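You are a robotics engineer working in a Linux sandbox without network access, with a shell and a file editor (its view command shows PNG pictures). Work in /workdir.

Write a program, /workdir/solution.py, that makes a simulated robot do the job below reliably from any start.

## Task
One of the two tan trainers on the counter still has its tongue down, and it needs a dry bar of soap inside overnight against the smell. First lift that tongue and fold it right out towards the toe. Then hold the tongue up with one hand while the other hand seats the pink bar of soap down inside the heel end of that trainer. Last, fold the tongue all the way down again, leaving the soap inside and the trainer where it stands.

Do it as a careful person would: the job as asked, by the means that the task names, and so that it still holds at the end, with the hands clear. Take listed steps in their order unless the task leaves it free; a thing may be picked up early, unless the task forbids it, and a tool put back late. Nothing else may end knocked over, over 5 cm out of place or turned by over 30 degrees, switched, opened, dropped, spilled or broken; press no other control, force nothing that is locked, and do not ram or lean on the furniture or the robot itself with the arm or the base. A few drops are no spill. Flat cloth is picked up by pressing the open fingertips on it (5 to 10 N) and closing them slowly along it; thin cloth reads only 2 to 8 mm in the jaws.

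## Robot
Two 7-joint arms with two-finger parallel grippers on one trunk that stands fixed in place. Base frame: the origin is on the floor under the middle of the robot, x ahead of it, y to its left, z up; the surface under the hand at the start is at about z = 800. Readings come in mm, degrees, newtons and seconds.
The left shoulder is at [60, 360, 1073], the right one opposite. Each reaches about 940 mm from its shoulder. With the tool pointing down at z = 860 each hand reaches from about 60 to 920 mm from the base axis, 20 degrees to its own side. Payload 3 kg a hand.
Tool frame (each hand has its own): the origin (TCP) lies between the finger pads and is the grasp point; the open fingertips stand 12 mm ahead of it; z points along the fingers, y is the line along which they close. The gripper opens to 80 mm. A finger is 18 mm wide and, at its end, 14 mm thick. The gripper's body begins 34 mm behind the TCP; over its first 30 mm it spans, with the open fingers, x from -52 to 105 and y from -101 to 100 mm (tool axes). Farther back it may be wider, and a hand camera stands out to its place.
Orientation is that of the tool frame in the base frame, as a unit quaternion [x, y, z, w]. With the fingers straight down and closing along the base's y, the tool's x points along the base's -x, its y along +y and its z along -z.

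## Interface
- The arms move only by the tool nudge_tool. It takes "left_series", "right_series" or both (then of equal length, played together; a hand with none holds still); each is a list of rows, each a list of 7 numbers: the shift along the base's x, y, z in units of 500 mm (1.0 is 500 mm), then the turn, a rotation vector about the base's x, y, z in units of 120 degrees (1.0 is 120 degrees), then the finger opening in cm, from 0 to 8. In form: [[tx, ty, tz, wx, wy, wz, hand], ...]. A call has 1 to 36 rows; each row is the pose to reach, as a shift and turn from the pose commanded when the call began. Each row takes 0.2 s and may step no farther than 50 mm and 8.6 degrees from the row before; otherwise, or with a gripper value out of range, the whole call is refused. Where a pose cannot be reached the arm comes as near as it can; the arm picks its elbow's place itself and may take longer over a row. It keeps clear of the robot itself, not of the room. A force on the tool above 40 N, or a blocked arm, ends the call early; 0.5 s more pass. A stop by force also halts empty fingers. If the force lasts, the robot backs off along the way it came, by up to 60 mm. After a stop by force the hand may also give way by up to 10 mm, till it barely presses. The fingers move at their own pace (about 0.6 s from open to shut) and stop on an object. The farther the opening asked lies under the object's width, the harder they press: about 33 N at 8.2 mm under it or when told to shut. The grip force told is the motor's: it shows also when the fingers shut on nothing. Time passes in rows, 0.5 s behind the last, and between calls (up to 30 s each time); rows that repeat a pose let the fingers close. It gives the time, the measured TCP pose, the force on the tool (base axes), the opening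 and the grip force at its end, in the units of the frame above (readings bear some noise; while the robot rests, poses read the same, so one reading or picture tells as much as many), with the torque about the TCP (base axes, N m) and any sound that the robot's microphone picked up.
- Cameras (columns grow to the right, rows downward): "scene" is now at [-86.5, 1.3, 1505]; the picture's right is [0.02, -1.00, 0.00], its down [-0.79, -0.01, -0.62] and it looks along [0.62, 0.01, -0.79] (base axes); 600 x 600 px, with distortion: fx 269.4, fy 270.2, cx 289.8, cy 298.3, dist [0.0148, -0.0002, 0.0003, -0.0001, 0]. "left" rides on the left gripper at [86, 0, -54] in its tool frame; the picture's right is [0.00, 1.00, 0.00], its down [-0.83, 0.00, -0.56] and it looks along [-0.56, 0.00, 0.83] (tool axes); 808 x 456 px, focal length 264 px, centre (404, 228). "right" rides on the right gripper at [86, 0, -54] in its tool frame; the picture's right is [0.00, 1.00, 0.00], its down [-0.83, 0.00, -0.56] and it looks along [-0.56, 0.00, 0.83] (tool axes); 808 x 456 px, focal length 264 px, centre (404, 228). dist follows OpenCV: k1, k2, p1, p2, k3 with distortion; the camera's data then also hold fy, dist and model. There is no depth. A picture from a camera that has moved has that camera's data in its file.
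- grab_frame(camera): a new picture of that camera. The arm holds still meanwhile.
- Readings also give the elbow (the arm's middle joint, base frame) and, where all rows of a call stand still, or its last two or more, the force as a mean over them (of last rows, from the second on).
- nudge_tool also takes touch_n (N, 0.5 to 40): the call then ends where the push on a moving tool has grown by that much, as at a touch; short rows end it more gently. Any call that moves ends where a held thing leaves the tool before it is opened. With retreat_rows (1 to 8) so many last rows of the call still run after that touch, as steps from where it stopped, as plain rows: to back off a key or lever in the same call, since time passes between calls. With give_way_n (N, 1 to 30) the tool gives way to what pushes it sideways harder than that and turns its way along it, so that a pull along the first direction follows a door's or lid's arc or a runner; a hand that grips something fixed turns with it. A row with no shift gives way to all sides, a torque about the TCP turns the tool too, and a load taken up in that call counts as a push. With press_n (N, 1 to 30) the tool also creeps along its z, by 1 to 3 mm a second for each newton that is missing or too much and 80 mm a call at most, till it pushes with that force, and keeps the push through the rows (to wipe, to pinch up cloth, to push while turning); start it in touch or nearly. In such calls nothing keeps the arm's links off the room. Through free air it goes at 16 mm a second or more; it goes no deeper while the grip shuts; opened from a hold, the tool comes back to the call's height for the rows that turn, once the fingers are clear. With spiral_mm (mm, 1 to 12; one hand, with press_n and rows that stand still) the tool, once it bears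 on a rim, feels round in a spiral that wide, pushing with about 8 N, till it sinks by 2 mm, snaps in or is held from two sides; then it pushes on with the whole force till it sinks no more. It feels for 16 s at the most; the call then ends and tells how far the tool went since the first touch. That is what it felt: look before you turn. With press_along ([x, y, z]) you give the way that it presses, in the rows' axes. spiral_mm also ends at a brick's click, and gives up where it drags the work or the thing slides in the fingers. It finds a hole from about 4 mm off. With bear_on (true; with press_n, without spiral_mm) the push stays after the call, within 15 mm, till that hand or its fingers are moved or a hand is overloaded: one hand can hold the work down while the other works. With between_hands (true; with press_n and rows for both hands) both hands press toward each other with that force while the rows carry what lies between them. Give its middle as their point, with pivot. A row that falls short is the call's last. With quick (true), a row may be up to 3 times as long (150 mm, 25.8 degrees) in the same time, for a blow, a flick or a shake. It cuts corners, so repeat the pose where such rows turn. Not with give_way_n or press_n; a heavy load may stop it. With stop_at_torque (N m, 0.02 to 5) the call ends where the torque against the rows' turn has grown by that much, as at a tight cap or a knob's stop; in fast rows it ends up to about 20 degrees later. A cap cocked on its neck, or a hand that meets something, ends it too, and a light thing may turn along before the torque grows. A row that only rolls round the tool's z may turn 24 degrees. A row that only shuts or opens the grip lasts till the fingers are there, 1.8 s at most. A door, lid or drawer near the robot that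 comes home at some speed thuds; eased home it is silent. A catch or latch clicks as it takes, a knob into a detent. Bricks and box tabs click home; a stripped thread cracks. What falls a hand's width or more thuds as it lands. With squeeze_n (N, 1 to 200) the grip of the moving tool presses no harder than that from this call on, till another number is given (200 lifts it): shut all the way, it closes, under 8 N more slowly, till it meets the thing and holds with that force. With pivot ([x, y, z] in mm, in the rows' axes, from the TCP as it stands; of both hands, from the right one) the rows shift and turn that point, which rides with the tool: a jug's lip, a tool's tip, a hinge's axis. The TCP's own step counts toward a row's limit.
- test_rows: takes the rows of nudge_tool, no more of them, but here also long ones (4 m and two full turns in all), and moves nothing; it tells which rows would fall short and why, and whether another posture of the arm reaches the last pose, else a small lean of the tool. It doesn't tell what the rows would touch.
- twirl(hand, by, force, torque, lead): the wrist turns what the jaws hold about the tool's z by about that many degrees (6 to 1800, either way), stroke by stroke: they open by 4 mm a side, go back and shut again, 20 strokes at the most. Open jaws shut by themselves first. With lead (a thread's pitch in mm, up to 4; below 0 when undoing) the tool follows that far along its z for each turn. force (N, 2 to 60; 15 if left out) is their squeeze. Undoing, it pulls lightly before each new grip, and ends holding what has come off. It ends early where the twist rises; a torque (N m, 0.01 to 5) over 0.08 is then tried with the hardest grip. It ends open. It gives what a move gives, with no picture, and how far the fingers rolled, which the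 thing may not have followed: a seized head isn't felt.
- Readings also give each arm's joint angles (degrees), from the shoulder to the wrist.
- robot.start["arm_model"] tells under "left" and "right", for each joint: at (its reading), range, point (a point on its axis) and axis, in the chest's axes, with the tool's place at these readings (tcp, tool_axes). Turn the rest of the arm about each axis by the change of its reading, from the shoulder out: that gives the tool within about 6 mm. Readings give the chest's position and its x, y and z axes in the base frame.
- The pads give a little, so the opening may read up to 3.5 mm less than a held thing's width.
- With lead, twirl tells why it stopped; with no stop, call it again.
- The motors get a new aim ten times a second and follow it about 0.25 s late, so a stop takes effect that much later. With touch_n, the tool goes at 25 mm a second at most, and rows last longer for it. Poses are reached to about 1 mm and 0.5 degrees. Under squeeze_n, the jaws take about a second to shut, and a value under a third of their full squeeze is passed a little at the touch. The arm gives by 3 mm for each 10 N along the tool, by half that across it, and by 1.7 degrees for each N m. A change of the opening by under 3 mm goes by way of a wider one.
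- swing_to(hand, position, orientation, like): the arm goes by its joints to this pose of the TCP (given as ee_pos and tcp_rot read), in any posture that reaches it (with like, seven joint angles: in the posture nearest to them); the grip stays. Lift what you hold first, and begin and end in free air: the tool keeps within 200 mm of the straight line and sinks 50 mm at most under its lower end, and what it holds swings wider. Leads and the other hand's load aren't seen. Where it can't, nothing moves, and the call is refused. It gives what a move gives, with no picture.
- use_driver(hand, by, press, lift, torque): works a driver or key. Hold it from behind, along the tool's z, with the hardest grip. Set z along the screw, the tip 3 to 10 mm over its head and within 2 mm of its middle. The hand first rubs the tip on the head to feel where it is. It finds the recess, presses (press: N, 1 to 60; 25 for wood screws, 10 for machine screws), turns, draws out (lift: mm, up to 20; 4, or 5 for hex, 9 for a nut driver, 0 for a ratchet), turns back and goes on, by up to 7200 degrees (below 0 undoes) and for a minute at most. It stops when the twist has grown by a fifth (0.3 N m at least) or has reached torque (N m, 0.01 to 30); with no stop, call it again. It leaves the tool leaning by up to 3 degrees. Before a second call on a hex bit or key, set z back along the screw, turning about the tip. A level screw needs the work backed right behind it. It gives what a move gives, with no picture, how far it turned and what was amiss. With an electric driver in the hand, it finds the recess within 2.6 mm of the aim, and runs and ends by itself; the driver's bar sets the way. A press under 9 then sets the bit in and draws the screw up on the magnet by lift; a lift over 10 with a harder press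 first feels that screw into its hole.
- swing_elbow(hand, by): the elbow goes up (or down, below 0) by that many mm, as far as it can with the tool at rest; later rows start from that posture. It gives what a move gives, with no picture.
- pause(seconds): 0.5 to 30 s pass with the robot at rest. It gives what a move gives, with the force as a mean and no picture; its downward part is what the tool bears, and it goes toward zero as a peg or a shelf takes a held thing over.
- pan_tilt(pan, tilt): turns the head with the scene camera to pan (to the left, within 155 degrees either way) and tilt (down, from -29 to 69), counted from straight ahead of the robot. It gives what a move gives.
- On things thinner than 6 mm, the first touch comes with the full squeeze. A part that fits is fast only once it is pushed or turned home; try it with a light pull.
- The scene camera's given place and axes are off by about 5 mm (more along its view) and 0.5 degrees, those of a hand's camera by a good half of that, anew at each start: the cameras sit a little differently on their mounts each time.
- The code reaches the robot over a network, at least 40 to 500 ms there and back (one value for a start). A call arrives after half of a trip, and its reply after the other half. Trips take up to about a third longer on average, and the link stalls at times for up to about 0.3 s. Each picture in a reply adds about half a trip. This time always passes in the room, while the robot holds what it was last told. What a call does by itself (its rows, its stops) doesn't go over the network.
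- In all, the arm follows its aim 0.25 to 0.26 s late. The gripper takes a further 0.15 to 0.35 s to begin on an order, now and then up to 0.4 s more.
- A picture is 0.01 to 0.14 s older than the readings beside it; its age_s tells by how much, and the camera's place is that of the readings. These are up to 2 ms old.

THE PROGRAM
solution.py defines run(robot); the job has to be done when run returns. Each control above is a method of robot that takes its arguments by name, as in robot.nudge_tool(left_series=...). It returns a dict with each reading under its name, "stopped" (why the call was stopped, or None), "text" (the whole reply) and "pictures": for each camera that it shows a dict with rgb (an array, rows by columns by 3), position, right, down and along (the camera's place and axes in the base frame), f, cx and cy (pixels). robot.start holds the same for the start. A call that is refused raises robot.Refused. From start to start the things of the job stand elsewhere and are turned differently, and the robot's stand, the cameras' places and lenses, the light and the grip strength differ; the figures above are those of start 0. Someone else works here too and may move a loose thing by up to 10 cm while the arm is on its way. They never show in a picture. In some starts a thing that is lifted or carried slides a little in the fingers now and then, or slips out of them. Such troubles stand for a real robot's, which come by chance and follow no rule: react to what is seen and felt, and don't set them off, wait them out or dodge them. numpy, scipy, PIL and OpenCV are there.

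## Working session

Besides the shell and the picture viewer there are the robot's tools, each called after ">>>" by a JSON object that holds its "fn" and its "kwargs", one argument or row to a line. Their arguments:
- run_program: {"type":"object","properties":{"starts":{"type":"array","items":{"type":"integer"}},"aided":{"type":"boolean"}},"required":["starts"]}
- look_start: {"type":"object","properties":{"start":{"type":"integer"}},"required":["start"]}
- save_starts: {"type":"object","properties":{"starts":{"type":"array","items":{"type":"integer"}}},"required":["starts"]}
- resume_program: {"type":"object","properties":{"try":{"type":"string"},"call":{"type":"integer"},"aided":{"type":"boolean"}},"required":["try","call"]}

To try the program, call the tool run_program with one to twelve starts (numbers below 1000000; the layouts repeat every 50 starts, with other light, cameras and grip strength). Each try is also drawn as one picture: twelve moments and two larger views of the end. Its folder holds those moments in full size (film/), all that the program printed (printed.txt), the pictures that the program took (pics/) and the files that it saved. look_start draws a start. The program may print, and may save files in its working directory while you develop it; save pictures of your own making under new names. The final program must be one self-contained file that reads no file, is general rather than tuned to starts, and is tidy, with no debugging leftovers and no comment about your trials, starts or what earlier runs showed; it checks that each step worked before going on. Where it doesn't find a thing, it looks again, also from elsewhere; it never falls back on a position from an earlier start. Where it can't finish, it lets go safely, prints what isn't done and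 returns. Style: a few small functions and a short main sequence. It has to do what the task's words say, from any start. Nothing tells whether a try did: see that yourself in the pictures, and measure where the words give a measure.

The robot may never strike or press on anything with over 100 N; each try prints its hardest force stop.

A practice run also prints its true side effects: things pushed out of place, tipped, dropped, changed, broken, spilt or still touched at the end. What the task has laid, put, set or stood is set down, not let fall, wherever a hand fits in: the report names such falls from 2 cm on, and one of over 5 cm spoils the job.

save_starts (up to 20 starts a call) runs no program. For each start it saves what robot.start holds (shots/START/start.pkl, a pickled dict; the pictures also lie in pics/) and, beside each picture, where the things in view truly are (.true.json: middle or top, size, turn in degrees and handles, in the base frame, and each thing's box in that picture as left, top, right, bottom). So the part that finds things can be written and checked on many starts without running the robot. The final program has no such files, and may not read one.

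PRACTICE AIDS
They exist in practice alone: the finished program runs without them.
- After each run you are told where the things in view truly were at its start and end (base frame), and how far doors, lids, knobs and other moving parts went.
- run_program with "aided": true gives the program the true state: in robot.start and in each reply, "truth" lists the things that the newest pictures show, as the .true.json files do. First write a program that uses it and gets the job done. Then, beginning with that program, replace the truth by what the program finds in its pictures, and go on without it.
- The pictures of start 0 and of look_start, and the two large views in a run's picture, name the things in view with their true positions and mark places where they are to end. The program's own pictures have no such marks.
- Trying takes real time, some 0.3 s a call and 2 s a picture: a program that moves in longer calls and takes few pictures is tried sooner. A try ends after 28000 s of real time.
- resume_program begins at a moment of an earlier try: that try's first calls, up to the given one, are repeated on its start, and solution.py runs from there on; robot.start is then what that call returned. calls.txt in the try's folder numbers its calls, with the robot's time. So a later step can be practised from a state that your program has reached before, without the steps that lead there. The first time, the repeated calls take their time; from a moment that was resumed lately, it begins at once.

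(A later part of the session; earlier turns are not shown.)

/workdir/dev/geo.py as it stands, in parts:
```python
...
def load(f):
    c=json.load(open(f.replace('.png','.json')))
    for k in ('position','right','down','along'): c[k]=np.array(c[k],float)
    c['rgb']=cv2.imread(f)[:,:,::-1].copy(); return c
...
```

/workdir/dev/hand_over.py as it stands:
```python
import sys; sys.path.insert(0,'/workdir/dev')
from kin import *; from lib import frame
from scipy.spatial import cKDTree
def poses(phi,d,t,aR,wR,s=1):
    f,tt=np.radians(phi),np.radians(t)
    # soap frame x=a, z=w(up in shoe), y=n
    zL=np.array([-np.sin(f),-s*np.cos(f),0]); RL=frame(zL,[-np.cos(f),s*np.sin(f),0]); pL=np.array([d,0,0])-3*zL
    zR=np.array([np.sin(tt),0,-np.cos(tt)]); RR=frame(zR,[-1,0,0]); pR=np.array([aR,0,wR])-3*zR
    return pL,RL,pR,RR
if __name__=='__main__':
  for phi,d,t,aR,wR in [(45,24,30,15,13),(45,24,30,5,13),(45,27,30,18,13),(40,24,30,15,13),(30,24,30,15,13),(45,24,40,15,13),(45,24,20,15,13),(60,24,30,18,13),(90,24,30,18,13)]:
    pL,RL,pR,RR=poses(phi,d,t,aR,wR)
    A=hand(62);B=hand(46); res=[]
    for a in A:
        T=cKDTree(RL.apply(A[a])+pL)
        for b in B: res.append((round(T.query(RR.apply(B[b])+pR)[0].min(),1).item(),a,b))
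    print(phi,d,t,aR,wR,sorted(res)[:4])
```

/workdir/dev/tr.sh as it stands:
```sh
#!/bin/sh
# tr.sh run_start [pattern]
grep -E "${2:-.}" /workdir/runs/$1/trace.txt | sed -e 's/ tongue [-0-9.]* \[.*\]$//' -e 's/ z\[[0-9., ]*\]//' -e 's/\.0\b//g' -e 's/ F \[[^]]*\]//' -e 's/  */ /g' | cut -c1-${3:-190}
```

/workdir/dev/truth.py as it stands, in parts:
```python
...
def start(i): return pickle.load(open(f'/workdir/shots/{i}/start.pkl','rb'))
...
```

```bash
cd /workdir && ls runs/031_start3; dev/tr.sh 031_start3 '' 230 | head -120
```

```text
calls.txt
film
film.png
pics
printed.txt
solution.py
trace.txt
 5 lift_elbow left [-96.6, 371.1, 1358.9] [0, -43, -8, 148, -6, 75, -5] None
 9 lift_elbow right [-95.2, -388.4, 1357.3] [8, -44, -4, 149, -3, 75, 6] None
 16 fit_trainer [710.2, 72.5, 0] yaw 8 angle 0 | soap [-262.1, -209.9, 815] y-98 t0
 23 feel left True at [-86.9, -0.4, 914.4] off [ 0.1 -0.3 0.1] w 79.7 | soap [-262.1, -209.9, 815] y-98 t0
 27 set_opening left 0 -> 67.3
 46 fit_trainer [710.2, 76.3, 0] yaw 8.3 angle 37 | soap [-263.6, -212.6, 815] y-98 t0
 53 feel left True at [-55.3, -1.2, 960.9] off [ 0.3 -1.2 -1. ] w 79.5 | soap [-263.6, -212.6, 815] y-98 t0
 61 set_opening left 0 -> 0.2
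 67 fit_trainer [710.6, 74, 0] yaw 7.4 angle 152 | soap [-260.4, -214.2, 815] y-98 t0
 67 open_tongue done | soap [-260.4, -214.2, 815] y-98 t0
 74 lift_elbow left [-100.6, 371.9, 1357.7] [0, -44, -9, 149, -6, 75, -4] None
 74 fit_soap [-267.7, -209.8, 815] yaw -95 misfit 0.9 vs guess [0.3 0.1 0. ] [ 0. 0. -2.8] | soap [-260.4, -214.2, 815] y-98 t0
 80 fit_soap [-261.9, -213.6, 815] yaw 82 misfit 0.9 vs guess [0.5 0.3 0. ] [0. 0. 0.2] | soap [-260.4, -214.2, 815] y-98 t0
 87 feel left True at [-254.9, -189, 819.3] off [ 0.3 -0.4 0.5] w 80.2 | soap [-260.4, -214.2, 815] y-98 t0
 91 set_opening left 0 -> 52.4
 91 pick_soap done | soap [-261.4, -214, 815] y-97 t1
 98 fit_soap [-306.4, -192.7, 902.1] yaw 50 misfit 1.5 vs guess [ 0.1 1.7 -2.5] [0.1 2.1 1.5] | soap [-307.2, -194, 904] y-129 t46
 105 feel right True at [-299.5, -201.6, 911.7] off [ 0.4 -0. -1.5] w 45.7 | soap [-307.2, -194, 904] y-129 t46
 108 set_opening right 0 -> 28.9
 114 shows_lettering True | soap [-305.2, -194.2, 903] y-129 t48
 114 hand_over done | soap [-305.2, -194.2, 903] y-129 t48
 117 go right False at [-306, -195.6, 897.8] goal [-308.1, -192.9, 895] rot 9.6 w 28.7 stop None t: 116.6
left_ee_pos: [422.5, -79.6, 1039.2]
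left_tcp_rot: [-0.326, 0.851, -0.411, 0.016]
left_wrist_force: [-0.7, -0.1, -0.4]
left_moment: [0.02, 0, -0.01]
left_gripper_width: 80
left_grasp_force | soap [-307.8, -190.9, 886] y-164 t68
 124 lift_elbow left [-101.4, 452.1, 1341.4] [-161, 48, 156, 148, -18, 78, 6] None
 135 feel right False at [-309.3, -193.2, 843.1] off [ 0.4 -0.4 6.6] w 28 | soap [-309.2, -193.7, 828] y-180 t92
 139 set_down done | soap [-308.9, -191.7, 828] y-180 t96
 146 lift_elbow right [-92.1, -251.7, 1339.7] [155, 48, -157, 149, 18, 78, -13] None
 146 let_go done | soap [-308.9, -191.7, 828] y-180 t96
 150 fit_trainer [710.4, 73.9, 0] yaw 7.4 angle 152 | soap [-308.6, -191.9, 828] y-180 t96
 158 lift_elbow left [-100.1, 437.4, 1347.9] [-164, 46, 159, 148, -15, 77, 5] None
 158 fit_soap [-303.6, -192.1, 815] yaw 172 misfit 1.5 vs guess [-1.9 -0.4 0. ] [ 0. 0. -3.4] | soap [-308.6, -191.9, 828] y-180 t96
 165 fit_soap [-306.3, -193, 815] yaw 0 misfit 3 vs guess [ 0.4 -0. 0. ] [ 0. 0. -0.] | soap [-308.6, -191.9, 828] y-180 t96
 173 lift_elbow left [-98.5, 457.8, 1340.8] [-159, 48, 155, 147, -18, 78, 8] None
 173 fit_soap [-303.5, -191.9, 815] yaw 172 misfit 1.4 vs guess [-1. -0.4 0. ] [ 0. 0. -4.] | soap [-308.6, -191.9, 828] y-180 t96
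 178 fit_soap [-303.8, -183.9, 815] yaw 5 misfit 2.2 vs guess [1.1 0.3 0. ] [ 0. 0. -0.3] | soap [-308.6, -191.9, 828] y-180 t96
 188 feel right False at [-305, -185.3, 870.7] off [ 0.5 1.1 33.7] w 11.8 | soap [-308.6, -191.9, 828] y-180 t96
 191 go right True at [-290.1, -159.9, 844.4] goal [-290, -160, 845] rot 0.3 w 11.8 stop None | soap [-319.5, -197.5, 815] y-134 t0
 198 lift_elbow right [-95.8, -255, 1339] [155, 48, -157, 149, 17, 78, -13] None
 198 drag_soap done | soap [-319.5, -197.5, 815] y-134 t0
 201 lift_elbow left [-101.3, 443.3, 1347.8] [-163, 46, 158, 148, -16, 77, 5] None
 201 fit_soap [-325.2, -193, 815] yaw -138 misfit 0.7 vs guess [-0.8 -0.1 0. ] [0. 0. 6.] | soap [-319.5, -197.5, 815] y-134 t0
 207 fit_soap [-320, -197.3, 815] yaw 46 misfit 1 vs guess [0.7 0.1 0. ] [ 0. 0. -0.2] | soap [-319.5, -197.5, 815] y-134 t0
 214 feel left True at [-300.7, -180.6, 817.6] off [-1.2 0.3 -1.2] w 80 | soap [-319.5, -197.5, 815] y-134 t0
 218 set_opening left 0 -> 53
 218 pick_soap done | soap [-320.3, -196.4, 815] y-133 t1
 224 fit_soap [-307.4, -192, 903.9] yaw 50 misfit 1.7 vs guess [ 1. 1.9 -0.6] [0.4 2.1 1.9] | soap [-307.8, -193, 907] y-129 t46
 231 feel right True at [-300.4, -199.8, 916.2] off [0.1 1.1 1.4] w 46.1 | soap [-307.8, -193, 906] y-129 t46
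 235 set_opening right 0 -> 28.4
 241 shows_lettering True | soap [-307.8, -193, 906] y-129 t46
 241 hand_over done | soap [-307.8, -193, 906] y-129 t46
 245 go right False at [-307.7, -191.5, 897.8] goal [-307.8, -193, 895] rot 7.7 w 0 stop stopped in row 8 (right hand): the held thing left the tool; the commanded pose is now the measured one | soap [-365.4, -124, 815] y-153 t180
 255 lift_elbow left [-97, 438.5, 1345.5] [-163, 46, 158, 148, -16, 77, 5] None
 260 lift_elbow right [-95.7, -421.3, 1353.8] [16, -45, -10, 149, -7, 75, 11] None
 260 let_go done | soap [-365.4, -124, 815] y-153 t180
 263 fit_trainer [710.3, 74, 0] yaw 7.4 angle 152 | soap [-365.3, -123.9, 815] y-153 t180
 271 lift_elbow left [-96, 439.5, 1349.6] [-163, 46, 158, 148, -16, 77, 5] None
 271 fit_soap [-369.5, -120.3, 815] yaw -154 misfit 0.6 vs guess [-0.8 0.3 0. ] [0. 0. 3.] | soap [-365.3, -123.9, 815] y-153 t180
 278 fit_soap [-365.4, -123.8, 815] yaw 27 misfit 0.7 vs guess [0.3 0.2 0. ] [0. 0. 0.2] | soap [-365.3, -123.9, 815] y-153 t180
 285 feel left True at [-340, -115.6, 820.7] off [ 0.9 -0.5 1.9] w 80 | soap [-365.3, -123.9, 815] y-153 t180
 288 set_opening left 0 -> 52.9
 288 pick_soap done | soap [-365.3, -123.9, 815] y-153 t180
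 292 go left False at [-290.3, -172.9, 907.8] goal [-290.4, -173.4, 907.7] rot 0.2 w 0.1 stop stopped in row 13 (left hand): the held thing left the tool; the commanded pose is now the measured one | soap [-289.9, -226.5, 815] y17
 hand_over RAISED Failed the left hand could not get where it had to go
 303 lift_elbow left [-101.9, 438.7, 1348.7] [-164, 46, 158, 148, -16, 77, 5] None
 306 lift_elbow right [-92.5, -415, 1357.7] [15, -44, -9, 149, -7, 75, 10] None
 306 let_go done | soap [-289.9, -226.5, 815] y172 t169
 310 fit_trainer [710.3, 73.8, 0] yaw 7.4 angle 152 | soap [-289.7, -226.6, 815] y172 t169
 318 lift_elbow left [-95.9, 439.3, 1347.8] [-163, 46, 159, 147, -16, 77, 5] None
 318 fit_soap [-295.1, -221.7, 815] yaw 171 misfit 0.6 vs guess [-1. -0.7 0. ] [0. 0. 3.9] | soap [-289.7, -226.6, 815] y172 t169
 326 fit_soap [-289.1, -226.9, 815] yaw -8 misfit 0.6 vs guess [0.3 0.1 0. ] [0. 0. 0.6] | soap [-289.7, -226.6, 815] y172 t169
 333 feel left True at [-264.3, -236.4, 818.7] off [ 0. -2.7 -0.1] w 79.9 | soap [-289.7, -226.6, 815] y172 t169
 336 set_opening left 0 -> 52.4
 336 pick_soap done | soap [-290.9, -228.4, 815] y170 t173
 345 fit_soap [-309.9, -194.1, 901.2] yaw 50 misfit 1.4 vs guess [-2.1 2. -2.7] [-5.7 -0.6 -0. ] | soap [-310.9, -195.6, 903] y-128 t129
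 352 feel right True at [-304.8, -202.6, 913.2] off [-0.4 -0.2 -0. ] w 46.2 | soap [-310.9, -195.6, 903] y-128 t129
 355 set_opening right 0 -> 28.9
 361 shows_lettering False | soap [-309.8, -194.7, 902] y-129 t128
 361 hand_over done | soap [-309.8, -194.7, 902] y-129 t128
 364 go right False at [-307, -194.4, 897.6] goal [-307.5, -193.1, 895] rot 9.7 w 28.5 stop stopped in row 8 (left hand): the arm was blocked (arm near the other arm); the commanded pose is now the measured one | soap [-309, -188.
 372 lift_elbow left [-100.6, 463.2, 1339.1] [-158, 48, 154, 148, -19, 78, 8] None
 383 feel right False at [-309.6, -192.6, 841.8] off [-0.5 0.2 5.3] w 28.2 | soap [-308.5, -192.9, 828] y-179 t88
 388 set_down done | soap [-308.3, -190.9, 828] y-179 t84
 392 go right False at [-338.9, -202.4, 1045.2] goal [-380.5, -368.1, 1130] rot 31 w 79.8 stop None t: 391.9
left_ee_pos: [379, 421.7, 1129.6]
left_tcp_rot: [0, 1, 0, 0]
left_wrist_force: [0.2, 0.3, 0.2]
left_moment: [-0.01, -0.01, 0]
left_gripper_width: 79.6
left_grasp_force: 0.1
left_j | soap [-308.3, -190.9, 828] y-179 t84
 let_go RAISED Failed the right hand could not get where it had to go
```

```bash
cd /workdir && grep fit_trainer runs/031_start3/trace.txt | sed 's/| soap.*tongue/| tongue/' ; echo; dev/tr.sh 031_start35 '' 200 | grep -v '^left_\|^right_' | head -90
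```

```text
   16 fit_trainer [710.2, 72.5, 0.0] yaw 8.0 angle 0 | tongue -0.0 [-0.1, 0.5]
   46 fit_trainer [710.2, 76.3, 0.0] yaw 8.3 angle 37 | tongue 151.2 [-0.6, -2.2]
   67 fit_trainer [710.6, 74.0, 0.0] yaw 7.4 angle 152 | tongue 151.2 [-0.6, 0.1]
  150 fit_trainer [710.4, 73.9, 0.0] yaw 7.4 angle 152 | tongue 151.2 [-0.4, 0.1]
  263 fit_trainer [710.3, 74.0, 0.0] yaw 7.4 angle 152 | tongue 151.2 [-0.3, 0.0]
  310 fit_trainer [710.3, 73.8, 0.0] yaw 7.4 angle 152 | tongue 151.2 [-0.3, 0.3]

 5 lift_elbow left [-93.4, 359.8, 1359.2] [-4, -43, -6, 148, -4, 74, -7] None
 9 lift_elbow right [-96.2, -400.6, 1356.3] [11, -44, -6, 149, -4, 75, 8] None
 16 fit_trainer [660.8, 123.1, 0] yaw 8.3 angle 0 | soap [-123.2, -132.8, 815] y14 t0
 22 feel left True at [-86.4, 0.5, 911.8] off [ 0.4 0.6 -2.5] w 80 | soap [-123.2, -132.8, 815] y14 t0
 26 set_opening left 0 -> 68.4
 43 fit_trainer [660.3, 122.8, 0] yaw 8.2 angle 152 | soap [-122.5, -132.6, 815] y14 t0
 43 open_tongue done | soap [-122.5, -132.6, 815] y14 t0
 49 lift_elbow left [-95.1, 358.9, 1359.8] [-4, -43, -6, 148, -4, 75, -6] None
 49 fit_soap [-130, -135.1, 815] yaw -167 misfit 0.5 vs guess [-0.9 0.2 0. ] [0. 0. 4.6] | soap [-122.5, -132.6, 815] y14 t0
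 49 pick_grip None for [550.9, -29.5, 815] yaw -166.6
 54 lift_elbow left [-94.8, 358.7, 1358.8] [-4, -43, -5, 149, -4, 74, -7] None
 54 fit_soap [-129.7, -135.2, 815] yaw -167 misfit 0.4 vs guess [-1.1 0.3 0. ] [0. 0. 4.5] | soap [-122.5, -132.6, 815] y14 t0
 60 fit_soap [-121, -135.2, 815] yaw 14 misfit 1 vs guess [0.2 0.3 0. ] [ 0. 0. -2.3] | soap [-122.5, -132.6, 815] y14 t0
 70 feel right False at [-120.8, -137.3, 844.6] off [0.1 0.9 7.6] w 11.9 | soap [-122.5, -132.6, 815] y14 t0
 76 go right True at [-288.6, -160.1, 842.8] goal [-290, -160, 845] rot 0.4 w 11 stop None | soap [-286.9, -151.3, 815] y12 t11
 82 lift_elbow right [-93.9, -286.2, 1346.8] [-17, -46, 17, 149, 12, 76, -9] None
 82 drag_soap done | soap [-287.8, -151.2, 815] y12 t11
 85 lift_elbow left [-94.2, 362, 1359.5] [-4, -43, -6, 148, -4, 75, -7] None
 85 fit_soap [-293.1, -153.3, 815] yaw -167 misfit 0.4 vs guess [-0.2 -0.1 0. ] [0. 0. 3.3] | soap [-287.8, -151.2, 815] y12 t11
 90 fit_soap [-287.2, -151.9, 815] yaw 13 misfit 0.7 vs guess [0.3 0.1 0. ] [ 0. 0. -0.5] | soap [-287.8, -151.2, 815] y12 t11
 96 feel left True at [-261.1, -150.9, 819.5] off [ 0.3 -1.1 0.7] w 80 | soap [-287.8, -151.2, 815] y12 t11
 99 set_opening left 0 -> 52.8
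 99 pick_soap done | soap [-288.1, -153.1, 815] y11 t11
 106 go right False at [-278.4, -351.7, 1037.8] goal [-255.8, -255.2, 951.6] rot 17.2 w 45.6 stop stopped in row 9 (right hand): the force on the tool passed its limit at 55 N (the readings are from a
 hand_over RAISED Failed the right hand could not get where it had to go
 112 lift_elbow right [-100.3, -329.7, 1357.6] [-6, -44, 8, 149, 5, 75, -2] None
 124 feel left False at [-234.2, -200.8, 820] off [1.2 0.7 9.2] w 53 | soap [-261, -196.5, 815] y-2 t11
 127 set_down done | soap [-261, -196.5, 815] y-2 t11
 134 lift_elbow left [-97.9, 369.2, 1359.8] [-1, -44, -8, 149, -6, 75, -5] None
 137 lift_elbow right [-100.4, -332.2, 1360] [-6, -44, 8, 149, 6, 75, -2] None
 137 let_go done | soap [-261, -196.5, 815] y-2 t11
 141 fit_trainer [660.4, 123.5, 0] yaw 8.4 angle 152 | soap [-262, -196.2, 815] y-2 t11
 148 lift_elbow left [-95.6, 371.5, 1355.6] [-1, -43, -8, 148, -6, 75, -6] None
 148 fit_soap [-266.5, -198.4, 815] yaw 178 misfit 0.4 vs guess [-0.6 -0.3 0. ] [0. 0. 2.5] | soap [-262, -196.2, 815] y-2 t11
 154 fit_soap [-261.5, -197.6, 815] yaw -1 misfit 0.6 vs guess [ 0.4 -0. 0. ] [ 0. 0. -0.7] | soap [-262, -196.2, 815] y-2 t11
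 160 feel left True at [-235, -202.7, 821.3] off [ 1. -0.7 2.5] w 79.9 | soap [-262, -196.2, 815] y-2 t11
 163 set_opening left 0 -> 52.7
 163 pick_soap done | soap [-262.3, -198.1, 815] y-3 t11
 165 go left False at [-236.6, -201.3, 911.3] goal [-244.5, -177.9, 907.7] rot 61.6 w 0.2 stop stopped in row 8 (left hand): the held thing left the tool; the commanded pose is now the measured one | 
 hand_over RAISED Failed the left hand could not get where it had to go
 173 lift_elbow left [-92.9, 368.5, 1359] [-1, -43, -7, 148, -5, 74, -6] None
 176 lift_elbow right [-98.9, -332.6, 1359.2] [-6, -44, 7, 149, 6, 75, -2] None
 176 let_go done | soap [-257.5, -199.9, 815] y0 t11
 180 fit_trainer [660.5, 123.2, 0] yaw 8.3 angle 152 | soap [-257.1, -200.1, 815] y0 t11
 187 lift_elbow left [-97.8, 365.4, 1359.9] [-2, -43, -7, 148, -5, 75, -6] None
 187 fit_soap [-261.5, -202.1, 815] yaw -179 misfit 0.3 vs guess [-0.5 -0.1 0. ] [0. 0. 2.7] | soap [-257.1, -200.1, 815] y0 t11
 194 fit_soap [-256.3, -201.4, 815] yaw 1 misfit 0.4 vs guess [ 0.2 -0.2 0. ] [ 0. 0. -0.6] | soap [-257.1, -200.1, 815] y0 t11
 199 feel left True at [-230.1, -205.4, 817.6] off [ 0.5 -0.6 -1.2] w 80.1 | soap [-257.1, -200.1, 815] y0 t11
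 202 set_opening left 0 -> 52.6
 202 pick_soap done | soap [-257.2, -201.1, 815] y0 t11
 209 go right False at [-279.4, -350.4, 1037.1] goal [-256.4, -255, 951.6] rot 17.1 w 45.9 stop stopped in row 9 (right hand): the force on the tool passed its limit at 40 N (the readings are from aft
 hand_over RAISED Failed the right hand could not get where it had to go
 215 lift_elbow right [-100.5, -337.5, 1355.9] [-5, -44, 7, 149, 5, 75, -1] None
 227 feel left False at [-234.4, -201.9, 816.5] off [ 1.7 -0.5 5.7] w 52.1 | soap [-261.7, -197.4, 815] y-1 t7
 231 set_down done | soap [-261.4, -195.4, 815] y-1 t0
 237 lift_elbow left [-94.5, 368.7, 1362] [-1, -43, -8, 148, -6, 74, -5] None
 239 lift_elbow right [-99.7, -334.6, 1355] [-5, -44, 7, 149, 5, 75, -1] None
 239 let_go done | soap [-261.4, -195.4, 815] y-1 t0
 242 fit_trainer [660.2, 123.5, 0] yaw 8.5 angle 152 | soap [-261.8, -195.1, 815] y-1 t0
 248 lift_elbow left [-98.6, 366.5, 1358.3] [-1, -44, -8, 148, -5, 75, -6] None
 248 fit_soap [-266.5, -197.1, 815] yaw 178 misfit 0.3 vs guess [-0.3 -0.1 0. ] [0. 0. 2.7] | soap [-261.8, -195.1, 815] y-1 t0
 254 fit_soap [-261.3, -196.2, 815] yaw -1 misfit 0.5 vs guess [ 0.2 -0.1 0. ] [0. 0. 0.1] | soap [-261.8, -195.1, 815] y-1 t0
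 260 feel left True at [-235.8, -202, 819.3] off [-0. -1.3 0.5] w 80.1 | soap [-261.8, -195.1, 815] y-1 t0
 264 set_opening left 0 -> 52.7
 264 pick_soap done | soap [-263.1, -196.9, 815] y-3 t2
 270 go right False at [-280.5, -350, 1037.4] goal [-256.9, -254.7, 951.6] rot 16.5 w 45.8 stop stopped in row 9 (right hand): the force on the tool passed its limit at 58 N (the readings are from aft
 hand_over RAISED Failed the right hand could not get where it had to go
 276 lift_elbow right [-101.1, -338.9, 1357.4] [-4, -44, 6, 149, 4, 75, -1] None
 286 feel left False at [-236, -201.1, 819.2] off [ 0.4 -0. 8.4] w 52.4 | soap [-262.9, -196, 815] y-1 t4
 290 set_down done | soap [-262.8, -195, 815] y-1 t0
 297 lift_elbow left [-96.5, 370.9, 1360.7] [-1, -43, -8, 148, -6, 74, -5] None
 299 lift_elbow right [-100, -338.3, 1355.6] [-4, -44, 6, 149, 4, 75, -1] None
 299 let_go done | soap [-262.8, -195, 815] y-1 t0
 302 fit_trainer [660.3, 123.3, 0] yaw 8.4 angle 152 | soap [-262.5, -195.2, 815] y-1 t0
 308 lift_elbow left [-95.8, 364.3, 1358] [-2, -43, -7, 148, -5, 75, -5] None
 308 fit_soap [-268, -197.3, 815] yaw 178 misfit 0.3 vs guess [-0.7 -0.4 0. ] [0. 0. 3.8] | soap [-262.5, -195.2, 815] y-1 t0
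 314 fit_soap [-262.6, -196.6, 815] yaw -2 misfit 0.7 vs guess [ 0.3 -0. 0. ] [0. 0. 0.4] | soap [-262.5, -195.2, 815] y-1 t0
 319 feel left True at [-237.9, -199.9, 819.5] off [-1.1 1. 0.7] w 80.1 | soap [-262.5, -195.2, 815] y-1 t0
 322 set_opening left 0 -> 53
 322 pick_soap done | soap [-263.5, -195, 815] y-2 t0
 329 go right False at [-278.9, -350.2, 1036.8] goal [-256.5, -254.9, 951.6] rot 16.1 w 45.3 stop stopped in row 9 (right hand): the force on the tool passed its limit at 92 N (the readings are from a
 hand_over RAISED Failed the right hand could not get where it had to go
 334 lift_elbow right [-99.1, -340.2, 1355.5] [-4, -44, 6, 149, 4, 75, 0] None
 345 feel left False at [-235.8, -201.9, 819.3] off [ 0.4 -0.7 8.5] w 52.9 | soap [-260.9, -198.4, 815] y0 t1
 349 set_down done | soap [-260.8, -197.4, 815] y0 t0
 356 lift_elbow left [-100.3, 372.3, 1359.9] [-1, -44, -8, 149, -6, 74, -5] None
 358 lift_elbow right [-103.7, -340.5, 1354.8] [-4, -44, 6, 149, 4, 75, 0] None
 358 let_go done | soap [-260.8, -197.4, 815] y0 t0
 362 fit_trainer [660.5, 122.9, 0] yaw 8.3 angle 152 | soap [-260.5, -197.5, 815] y0 t0
```

```bash
cd /workdir && dev/tr.sh 031_start49 '' 200 | grep -v '^left_\|^right_' | head -70; python - <<'E'
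import pickle
s=pickle.load(open('shots/0/start.pkl','rb'))
for side in ('left','right'):
    print(side,[j['range'] for j in s['arm_model'][side]['joints']] if 'joints' in s['arm_model'][side] else s['arm_model'][side])
E
cat dev/kin.py
```

```text
 4 lift_elbow left [-95.3, 364.9, 1360.2] [-2, -43, -7, 148, -5, 75, -6] None
 8 lift_elbow right [-101.6, -374.3, 1361.6] [4, -44, 0, 149, 0, 75, 4] None
 14 fit_trainer [599.9, 27.7, 0] yaw 3.5 angle 0 | soap [-212.1, -177, 815] y88 t0
 22 feel left True at [-86.8, -0.8, 915.3] off [ 0.2 -0.8 1. ] w 80.4 | soap [-212.1, -177, 815] y88 t0
 26 set_opening left 0 -> 67.2
 45 fit_trainer [600, 26.3, 0] yaw 3.9 angle 152 | soap [-213.2, -174.3, 815] y88 t0
 45 open_tongue done | soap [-213.2, -174.3, 815] y88 t0
 51 lift_elbow left [-98.8, 369.5, 1360.9] [0, -43, -8, 148, -6, 75, -5] None
 51 fit_soap [-214.3, -166.7, 815] yaw -90 misfit 0.4 vs guess [-0. -0. 0.] [ 0. 0. -7.4] | soap [-213.2, -174.3, 815] y88 t0
 58 fit_soap [-213.7, -172.5, 815] yaw 87 misfit 0.7 vs guess [ 0.8 -0. 0. ] [0. 0. 0.6] | soap [-213.2, -174.3, 815] y88 t0
 64 feel left True at [-211, -146.4, 819.3] off [-0.4 0.2 0.5] w 79.7 | soap [-213.2, -174.3, 815] y88 t0
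 67 set_opening left 0 -> 52.1
 67 pick_soap done | soap [-214.3, -175.2, 815] y88 t0
 69 go left False at [-210.8, -147, 908.8] goal [-168.5, -189.8, 907.7] rot 56.6 w 0.1 stop stopped in row 7 (left hand): the held thing left the tool; the commanded pose is now the measured one | soa
 hand_over RAISED Failed the left hand could not get where it had to go
 78 lift_elbow left [-78.7, 283.7, 1355.7] [-23, -43, 10, 148, 7, 74, -17] None
 81 lift_elbow right [-100.3, -368.9, 1357.5] [4, -44, 0, 149, 0, 75, 4] None
 81 let_go done | soap [-215.2, -174.1, 815] y88 t0
 85 fit_trainer [599.8, 26.3, 0] yaw 3.8 angle 152 | soap [-215, -174.3, 815] y88 t0
 92 lift_elbow left [-84.2, 288.7, 1358.3] [-22, -44, 10, 148, 7, 75, -17] None
 92 fit_soap [-216.7, -167.1, 815] yaw -92 misfit 0.4 vs guess [-0.6 0.2 0. ] [ 0. 0. -8.6] | soap [-215, -174.3, 815] y88 t0
 98 fit_soap [-215.9, -172.8, 815] yaw 87 misfit 0.6 vs guess [ 0.5 -0. 0. ] [0. 0. 0.3] | soap [-215, -174.3, 815] y88 t0
 104 feel left True at [-213.4, -146, 819.2] off [-0.6 0.9 0.4] w 80 | soap [-215, -174.3, 815] y88 t0
 107 set_opening left 0 -> 52.5
 107 pick_soap done | soap [-216, -175.3, 815] y89 t0
 114 fit_soap [-185.1, -211.1, 902.8] yaw 50 misfit 2 vs guess [-0.6 1.5 -0.8] [-6.9 1.4 1.5] | soap [-185.5, -213.4, 904] y51 t45
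 120 feel right True at [-179.5, -218.2, 916.1] off [-0.6 0.4 1. ] w 45.8 | soap [-185.5, -213.4, 904] y51 t45
 123 set_opening right 0 -> 28.3
 129 shows_lettering True | soap [-185.5, -212.4, 905] y51 t45
 129 hand_over done | soap [-185.5, -212.4, 905] y51 t45
 136 fit_trainer [599.8, 26.5, 0] yaw 3.9 angle 151 | soap [-187.4, -206.2, 881] y5 t65
 138 lift_elbow left [120.6, 229.4, 1366.5] [-84, -16, 117, 115, 21, 66, 26] None
 145 feel left True at [87.8, -0.1, 909.3] off [ 0.5 -0. -0.5] w 80 | soap [-187.4, -206.2, 881] y5 t65
 148 set_opening left 0 -> 66
 148 hold_tongue done | soap [-187.4, -206.2, 881] y5 t65
 151 fit_soap [-150.6, -114.5, 958.9] yaw 9 misfit 1.3 vs guess [2.6 2.2 0.5] [2.9 1.2 4.6] | soap [-154.1, -115.3, 963] y9 t65
 157 feel right True at [-141.4, -8.6, 949.9] off [-0.3 -0.1 -0.1] w 28 | soap [-145.6, -6.6, 936] y7 t76
 165 feel right False at [-140.7, -1.6, 890.9] off [ 0.6 -1.9 14.9] w 28 | soap [-144.1, 0.3, 878] y7 t76
 170 lower_soap done | soap [-146, 2.5, 865] y6 t84
 177 feel right False at [-142.4, -3.1, 906.8] off [-0.2 -4. 34.8] w 4.1 | soap [-145.9, 3.5, 864] y6 t84
 186 feel right False at [-141, 13.3, 908] off [ 1.2 -2.9 23. ] w 4 | soap [-145.9, 3.5, 864] y6 t84
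 191 go right True at [-139.9, -21, 902.2] goal [-142, -21.5, 908] rot 0.4 w 4 stop None | soap [-143.9, -11.7, 858] y-3 t32
 200 feel right False at [-142.2, -1.2, 894.9] off [-0.1 -2.1 22.9] w 4 | soap [-143.9, -10.7, 858] y-3 t31
 208 feel right False at [-142.1, 14.1, 899.7] off [ 0.1 -2.2 14.7] w 3.7 | soap [-143.9, -10.7, 858] y-3 t31
 214 go right True at [-137.5, -17.9, 885] goal [-142, -20.5, 899.7] rot 0.3 w 4 stop None | soap [-140.2, -15, 850] y0 t5
 223 feel right False at [-142.2, -0.7, 881.8] off [-0.1 -1.6 9.8] w 4 | soap [-139.1, -14, 850] y0 t5
 225 lay_flat done | soap [-139.1, -14, 850] y0 t5
 240 lift_elbow left [-97.3, 436.8, 1346.4] [-164, 46, 158, 148, -16, 77, 5] None
 244 lift_elbow right [-101.9, -391, 1356.7] [9, -44, -4, 149, -3, 75, 7] None
 244 let_go done | soap [-139.1, -14, 850] y0 t5
 248 fit_trainer [598.3, 24.5, 0] yaw 6 angle 151 | soap [-137.8, -7.1, 850] y0 t5
 250 fit_trainer [598.7, 24.6, 0] yaw 6.2 angle 151 | soap [-138.2, -6.7, 850] y0 t5
 258 feel left True at [85.9, 0.4, 911.6] off [-0.6 0.3 -1.1] w 79.8 | soap [-138.2, -6.7, 850] y0 t5
 261 set_opening left 0 -> 66.6
 278 fit_trainer [599.4, 24.3, 0] yaw 5.6 angle 2 | soap [-137.7, -7, 850] y-1 t5
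 287 feel left False at [-84.5, -0.4, 926.9] off [ 0.5 -0.4 8.9] w 11.8 | soap [-137.7, -7, 850] y-1 t5
 290 fit_trainer [598.9, 23.9, 0] yaw 5.5 angle 0 | soap [-137.2, -6.7, 850] y-1 t5
 290 close_tongue done | soap [-137.2, -6.7, 850] y-1 t5
 296 lift_elbow left [-100.1, 440.5, 1345.2] [-163, 46, 158, 148, -16, 78, 5] None
left {'at': [1.6, -9.85, 0.79, 119.64, 0.14, 70.2, 2.33], 'range': [[-164.0, 164.0], [-99.0, 99.0], [-164.0, 164.0], [6.0, 174.0], [-164.0, 164.0], [-33.0, 179.0], [-209.0, 119.0]], 'point': [[60.0, 360.0, 0.0], [60.0, 360.0, 0.0], [5.9, 361.5, 311.3], [87.2, 358.1, 325.5], [476.1, 342.1, 273.1], [476.1, 342.1, 273.1], [564.0, 338.5, 166.1]], 'axis': [[0.0, 0.0, -1.0], [0.028, 0.9996, 0.0], [0.1711, -0.0048, -0.9853], [0.0415, 0.9991, 0.0024], [-0.9402, 0.0383, 0.3385], [0.0407, 0.9992, 0.0001], [-0.0002, -0.0001, 1.0]], 'slides': [False, False, False, False, False, False, False], 'tcp': [564.0, 338.5, 66.1], 'tool_axes': [[-1.0, 0.0001, -0.0002], [0.0001, 1.0, 0.0001], [0.0002, 0.0001, -1.0]]}
right {'at': [6.87, 3.23, 4.22, 91.99, -0.24, 84.79, 11.12], 'range': [[-164.0, 164.0], [-99.0, 99.0], [-164.0, 164.0], [6.0, 174.0], [-164.0, 164.0], [-33.0, 179.0], [-209.0, 119.0]], 'point': [[60.0, -360.0, 0.0], [60.0, -360.0, 0.0], [77.7, -357.9, 315.5], [158.5, -342.0, 310.9], [541.2, -267.2, 358.1], [541.2, -267.2, 358.1], [627.5, -250.3, 251.1]], 'axis': [[0.0, 0.0, 1.0], [-0.1197, 0.9928, 0.0], [0.0559, 0.0067, 0.9984], [-0.1923, 0.9813, 0.0041], [0.9772, 0.1919, -0.0908], [-0.1927, 0.9813, 0.0], [0.0, 0.0, -1.0]], 'slides': [False, False, False, False, False, False, False], 'tcp': [627.5, -250.3, 151.1], 'tool_axes': [[-1.0, 0.0003, 0.0], [0.0003, 1.0, 0.0], [0.0, 0.0, -1.0]]}
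import pickle,numpy as np
from scipy.spatial.transform import Rotation as Rot
from scipy.optimize import least_squares
M=pickle.load(open('/workdir/shots/0/start.pkl','rb'))['arm_model']
C=np.array([0,0,1073.])
def fk(h,q):
    m=M[h]; R=np.eye(3); t=np.zeros(3); pts=[]
    for p,a,q0,qq in zip(m['point'],m['axis'],m['at'],q):
        p=np.array(p); a=np.array(a)/np.linalg.norm(a)
        pts.append(R@p+t+C)
        r=Rot.from_rotvec(a*np.radians(qq-q0)).as_matrix()
        t=R@(p-r@p)+t; R=R@r
    return R@np.array(m['tcp'])+t+C, Rot.from_matrix(R@np.array(m['tool_axes']).T), np.array(pts)
def ik(h,p,R,q0,w=.02):
    rg=np.array(M[h]['range']); mid=rg.mean(1); half=(rg[:,1]-rg[:,0])/2
    def f(q):
        a,b,_=fk(h,q)
        return np.r_[a-p,(b*R.inv()).as_rotvec()*300,w*(q-q0),2*((q-mid)/half)**3]
    s=least_squares(f,np.clip(q0,rg[:,0]+1,rg[:,1]-1),bounds=(rg[:,0],rg[:,1]),max_nfev=60)
    return s.x,np.linalg.norm(s.fun[:6]),np.min(half-np.abs(s.x-mid))
def box(lo,hi,s=4):
    ax=[np.linspace(a,b,max(2,int((b-a)/s)+1)) for a,b in zip(lo,hi)]
    P=np.stack(np.meshgrid(*ax,indexing='ij'),-1); m=np.ones(P.shape[:3],bool); m[1:-1,1:-1,1:-1]=False
    return P[m]
def hand(g):
    out={'body':np.vstack([box((-22,-102,-60),(22,102,-34)),box((-30,-98,-100),(30,98,-60))]),'box':box((-52,-16,-75),(-25,16,-38)),'cam':np.vstack([box((72,-15,-75),(105,15,-42)),box((25,-5,-95),(75,5,-65))]),'link':box((-45,-45,-260),(45,45,-100),8)}
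    f=np.vstack([box((-9,0,-6),(9,14,12),3),box((-10,5,-15),(10,20,-6),3),box((-10.5,10,-34),(10.5,26,-15),3)])+[0,g/2,0]
    out['finger']=np.vstack([f,f*[1,-1,1]]); return out
```

```bash
cd /workdir && python - <<'E'
import json,glob
for s in (35,):
    seen=set()
    for f in sorted(glob.glob(f'shots/{s}/pics/*.true.json')):
        d=json.load(open(f))
        for t in (d if isinstance(d,list) else d.get('things',d)):
            if t['name'] in seen: continue
            seen.add(t['name']); print({k:v for k,v in t.items() if k!='box'})
E
ls shots/35/pics; cat dev/geo.py | head -40
```

```text
{'name': 'right shoe tongue', 'centre': [602.0, 115.0, 904.0], 'handles': [[563.0, 109.0, 911.0]], 'moves': 'turns', 'axis': [-0.14, 0.99, 0.0], 'pivot': [660.0, 123.0, 888.0], 'now': -0.0, 'shut_open': [0.0, 160.0]}
{'name': 'bar of soap', 'centre': [558.0, -26.0, 815.0], 'size': [87.0, 57.0, 30.0], 'yaw': 14.0, 'tilt': 0, 'foot_top_z': [800.0, 830.0]}
{'name': 'inside of the right trainer', 'top': [595.0, 111.0, 836.0], 'size': [276.0, 92.0], 'yaw': 8.0}
{'name': 'tile cleaner bottle trigger', 'centre': [797.0, -256.0, 1025.0], 'handles': [[795.0, -249.0, 1020.0]], 'moves': 'turns', 'axis': [-0.94, -0.34, 0.0], 'pivot': [799.0, -259.0, 1048.0], 'now': -0.0, 'shut_open': [0.0, 20.0]}
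{'name': 'toothbrush', 'centre': [638.0, 388.0, 863.0], 'size': [192.0, 13.0, 13.0], 'yaw': 51.0, 'tilt': 2, 'foot_top_z': [855.0, 871.0]}
{'name': 'left shoe tongue', 'centre': [736.0, 264.0, 892.0], 'handles': [[775.0, 271.0, 899.0]], 'moves': 'turns', 'axis': [-0.18, 0.98, 0.0], 'pivot': [676.0, 253.0, 888.0], 'now': 159.7, 'shut_open': [0.0, 160.0]}
{'name': 'clear plastic box', 'centre': [647.0, 387.0, 830.0], 'size': [109.0, 164.0, 53.0], 'yaw': -78.0, 'tilt': 1, 'foot_top_z': [803.0, 857.0]}
{'name': 'bottle cap', 'centre': [854.0, 176.0, 1028.0], 'size': [31.0, 31.0, 16.0], 'yaw': -140.0, 'tilt': 0, 'foot_top_z': [1020.0, 1036.0]}
{'name': 'left tan trainer', 'centre': [611.0, 242.0, 861.0], 'size': [309.0, 118.0, 121.0], 'yaw': 10.0, 'tilt': 0, 'foot_top_z': [800.0, 921.0]}
{'name': 'clear lid', 'centre': [646.0, 391.0, 802.0], 'size': [112.0, 166.0, 3.0], 'yaw': -78.0, 'tilt': 1, 'foot_top_z': [800.0, 805.0]}
{'name': 'shoelace', 'centre': [533.0, -141.0, 802.0], 'corners': [[588.0, -203.0, 802.0], [557.0, -87.0, 802.0], [494.0, -104.0, 802.0], [528.0, -200.0, 802.0]], 'top_z': 802.0}
{'name': 'sponge', 'centre': [700.0, -215.0, 816.0], 'corners': [[749.0, -193.0, 803.0], [661.0, -178.0, 803.0], [651.0, -237.0, 817.0], [739.0, -252.0, 829.0]], 'top_z': 832.0}
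{'name': 'dial', 'centre': [670.0, -300.0, 848.0], 'moves': 'turns', 'axis': [0.0, 0.0, -1.0], 'pivot': [670.0, -300.0, 839.0], 'now': 0.0, 'shut_open': [0.0, 355.0]}
{'name': 'spray head', 'centre': [769.0, 683.0, 1105.0], 'handles': [[772.0, 684.0, 1110.0]], 'moves': 'turns', 'axis': [0.0, -1.0, 0.0], 'pivot': [782.0, 684.0, 1126.0], 'now': 0.0, 'shut_open': [-25.0, 30.0]}
{'name': 'right tan trainer', 'centre': [594.0, 113.0, 861.0], 'size': [309.0, 117.0, 121.0], 'yaw': 8.0, 'tilt': 0, 'foot_top_z': [800.0, 921.0]}
000_left.json
000_left.png
000_left.true.json
000_right.json
000_right.png
000_right.true.json
000_scene.json
000_scene.png
000_scene.true.json
import json,glob,numpy as np,cv2
from scipy.spatial.transform import Rotation as Rot
def load(f):
    c=json.load(open(f.replace('.png','.json')))
    for k in ('position','right','down','along'): c[k]=np.array(c[k],float)
    c['rgb']=cv2.imread(f)[:,:,::-1].copy(); return c
def proj(c,P):
    d=np.asarray(P,float)-c['position']; z=d@c['along']; x=d@c['right']/z; y=d@c['down']/z
    if 'dist' in c:
        k1,k2,p1,p2,k3=c['dist']; r=x*x+y*y; g=1+k1*r+k2*r*r+k3*r**3
        x,y=x*g+2*p1*x*y+p2*(r+2*x*x),y*g+p1*(r+2*y*y)+2*p2*x*y
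    return np.stack([c['cx']+c['f']*x,c['cy']+c.get('fy',c['f'])*y],-1)
def ortho(c,o,u,v,ur,vr,s=4,grid=10):
    U,V=np.meshgrid(np.arange(ur[0],ur[1],1/s),np.arange(vr[1],vr[0],-1/s))
    P=np.asarray(o,float)+U[...,None]*np.asarray(u,float)+V[...,None]*np.asarray(v,float)
    m=proj(c,P).astype(np.float32)
    im=cv2.remap(c['rgb'],m[...,0],m[...,1],cv2.INTER_CUBIC)
    if grid:
        g=im.copy()
        for a in range(int(np.ceil(ur[0]/grid))*grid,ur[1],grid):
            x=int((a-ur[0])*s); cv2.line(g,(x,0),(x,g.shape[0]),(255,0,0) if a%(5*grid)==0 else (0,160,255),1)
        for a in range(int(np.ceil(vr[0]/grid))*grid,vr[1],grid):
            y=int((vr[1]-a)*s); cv2.line(g,(0,y),(g.shape[1],y),(255,0,0) if a%(5*grid)==0 else (0,160,255),1)
        im=cv2.addWeighted(im,.7,g,.3,0)
        for a in range(int(np.ceil(ur[0]/50))*50,ur[1],50): cv2.putText(im,str(a),(int((a-ur[0])*s)+2,12),0,.45,(255,0,0),1)
        for a in range(int(np.ceil(vr[0]/50))*50,vr[1],50): cv2.putText(im,str(a),(2,int((vr[1]-a)*s)-2),0,.45,(255,0,0),1)
    return im
def save(f,im): cv2.imwrite(f,np.ascontiguousarray(im[:,:,::-1]))
def tile(ims,n):
    h=max(i.shape[0] for i in ims); w=max(i.shape[1] for i in ims)
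    W=np.zeros((h*((len(ims)+n-1)//n),w*n,3),np.uint8)
    for j,i in enumerate(ims): W[h*(j//n):h*(j//n)+i.shape[0],w*(j%n):w*(j%n)+i.shape[1]]=i
    return W
```

View /workdir/runs/031_start35/film.png

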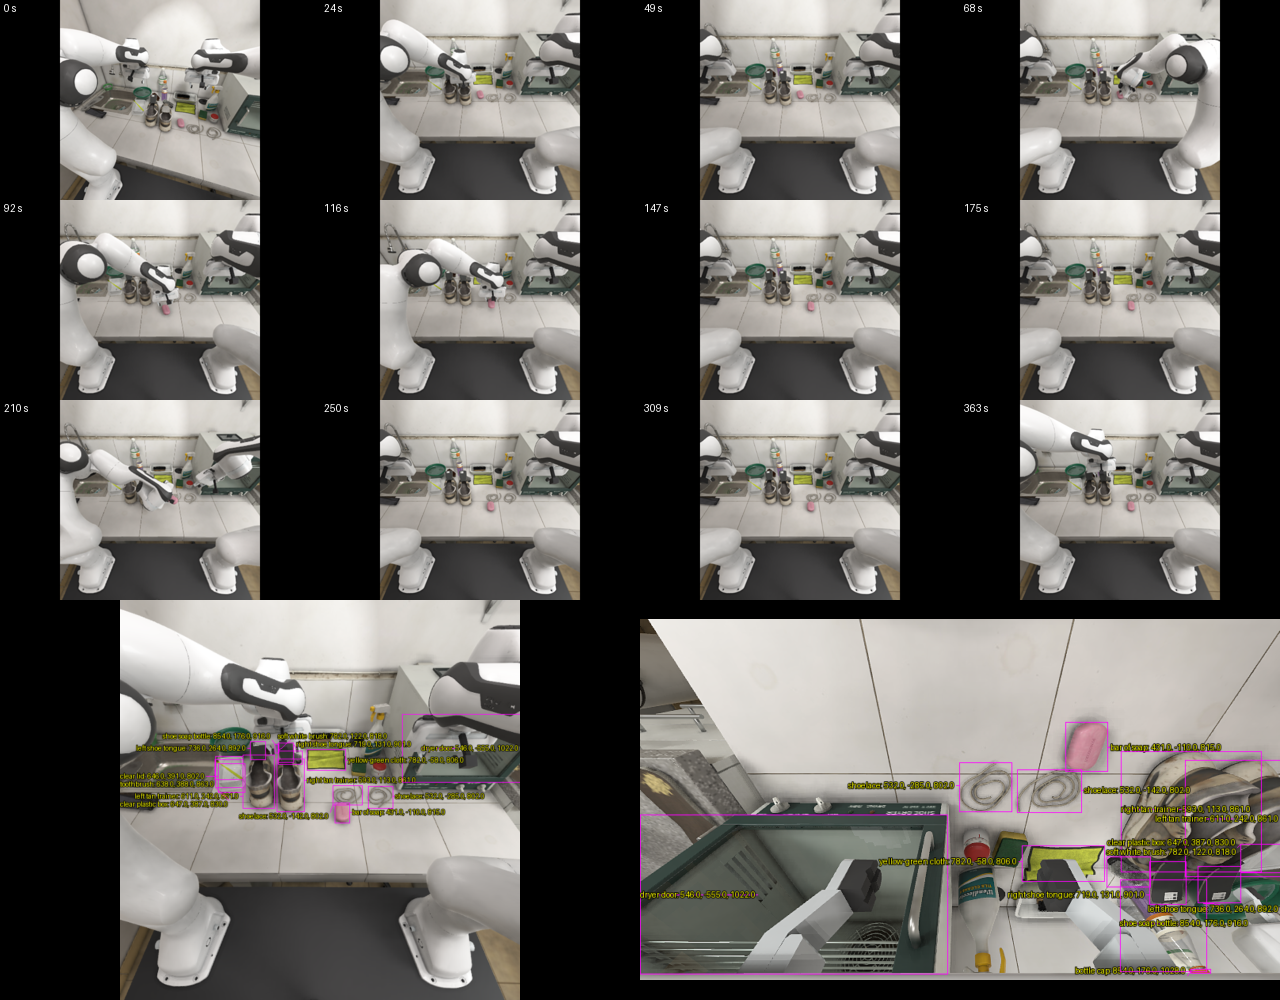

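```bash
cd /workdir
python - <<'E'
import json,glob
for s in range(50):
    got={}
    for f in sorted(glob.glob(f'shots/{s}/pics/*.true.json')):
        d=json.load(open(f))
        for t in (d if isinstance(d,list) else d.get('things',d)):
            got[t['name']]=t
    if s in (0,35,49,31,3):
        print(s,got['right shoe tongue']['pivot'])
        for k,t in got.items():
            if 'dryer' in k or 'knob' in k: print('   ',{k:v for k,v in t.items() if k not in('box','moves','now','shut_open')})
E
cat dev/follow.py; grep -n "MEETING\|def hand_over" -A3 dev/first_full.py | head -60
```

```text
0 [710.0, 73.0, 888.0]
    {'name': 'dryer door', 'centre': [596.0, -606.0, 1022.0], 'handles': [[553.0, -435.0, 1025.0]], 'axis': [0.0, 0.0, 1.0], 'pivot': [591.0, -817.0, 1000.0]}
3 [710.0, 73.0, 888.0]
31 [760.0, 23.0, 888.0]
35 [660.0, 123.0, 888.0]
49 [600.0, 28.0, 888.0]
    {'name': 'dryer door', 'centre': [596.0, -606.0, 1022.0], 'handles': [[553.0, -435.0, 1025.0]], 'axis': [0.0, 0.0, 1.0], 'pivot': [591.0, -817.0, 1000.0]}
import sys; sys.path.insert(0,'/workdir/dev')
from hand_over import *
from lib import Shoe,DOWN
np.set_printoptions(suppress=True,linewidth=200)
qL=np.array(M['left']['at']);qR=np.array(M['right']['at'])
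def follow(h,q,p,R,n=8):
    p0,R0,_=fk(h,q); d=(R*R0.inv()).as_rotvec(); mm=99;ee=0
    for k in range(1,n+1):
        q,e,m=ik(h,p0+(p-p0)*k/n,Rot.from_rotvec(d*k/n)*R0,q,.05); mm=min(mm,m); ee=max(ee,e)
    return q,ee,mm
if __name__=='__main__':
 for c in ([400,-60,1005],[440,-40,1005]):
  for psi in (20,35,50):
   for rho in (20,35,50):
    pL,RL,pR,RR=poses(45,24,30,15,13,1)
    W=Rot.from_euler('z',psi,degrees=True)*Rot.from_euler('x',rho,degrees=True)
    out=f'{c} psi{psi} rho{rho}'
    for h,p,R,q in (('left',pL,RL,qL),('right',pR,RR,qR)):
        x,e,m=follow(h,q,W.apply(p)+c,W*R)
        pts=fk(h,x)[2]
        out+=f' | {x.round().astype(int).tolist()} e{e:.0f} m{m:.0f} wr{pts[4].round().astype(int).tolist()}'
    print(out)
 for c in ([330,-30],[370,-130],[472,-214]):
  for psi in (-30,0,30,60,90,120,150,180,210):
    P=Shoe(c,psi); R=P.tool(-45); p=P.at(24,0,817)
    q,e,m=follow('left',qL,P.at(0,0,1000),P.tool(0) if psi<170 else Shoe(c,150).tool(0)); x,e,m=follow('left',q,p,R)
    print(c,psi,x.round().astype(int).tolist(),f'e{e:.0f} m{m:.0f}',fk('left',x)[2][4].round())
491:MEETING = at(420, -100, 1000) * turn('ZX', 50, -45)
492-HAND_CORNERS = np.vstack([grid((-22, 22), np.linspace(-102, 102, 7), [-34]), [(-52, 0, -38), (105, 0, -42)]])
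493-FOOTBED = 836
494-
--
571:def hand_over(left, right):
572-    """The right hand takes the soap from the left, across its thickness."""
573:    left.move(left.pose.raised(140), MEETING * WIDTH_GRIP, step=25)
574-    check_grip(left, 45, 62)
575-    right.opening = 46
576:    right.move(MEETING * THICKNESS_GRIP * at(0, 0, -150), MEETING * THICKNESS_GRIP * at(0, 0, -60))
577-    soap, misfit = fit_soap([left.look(), right.look()], left.pose * WIDTH_GRIP.inverse(), (8, 2, 5, 3, 20, 3))
578-    check_grip(left, 45, 62)
579-    right.move(soap * THICKNESS_GRIP * at(0, 0, -50))
```

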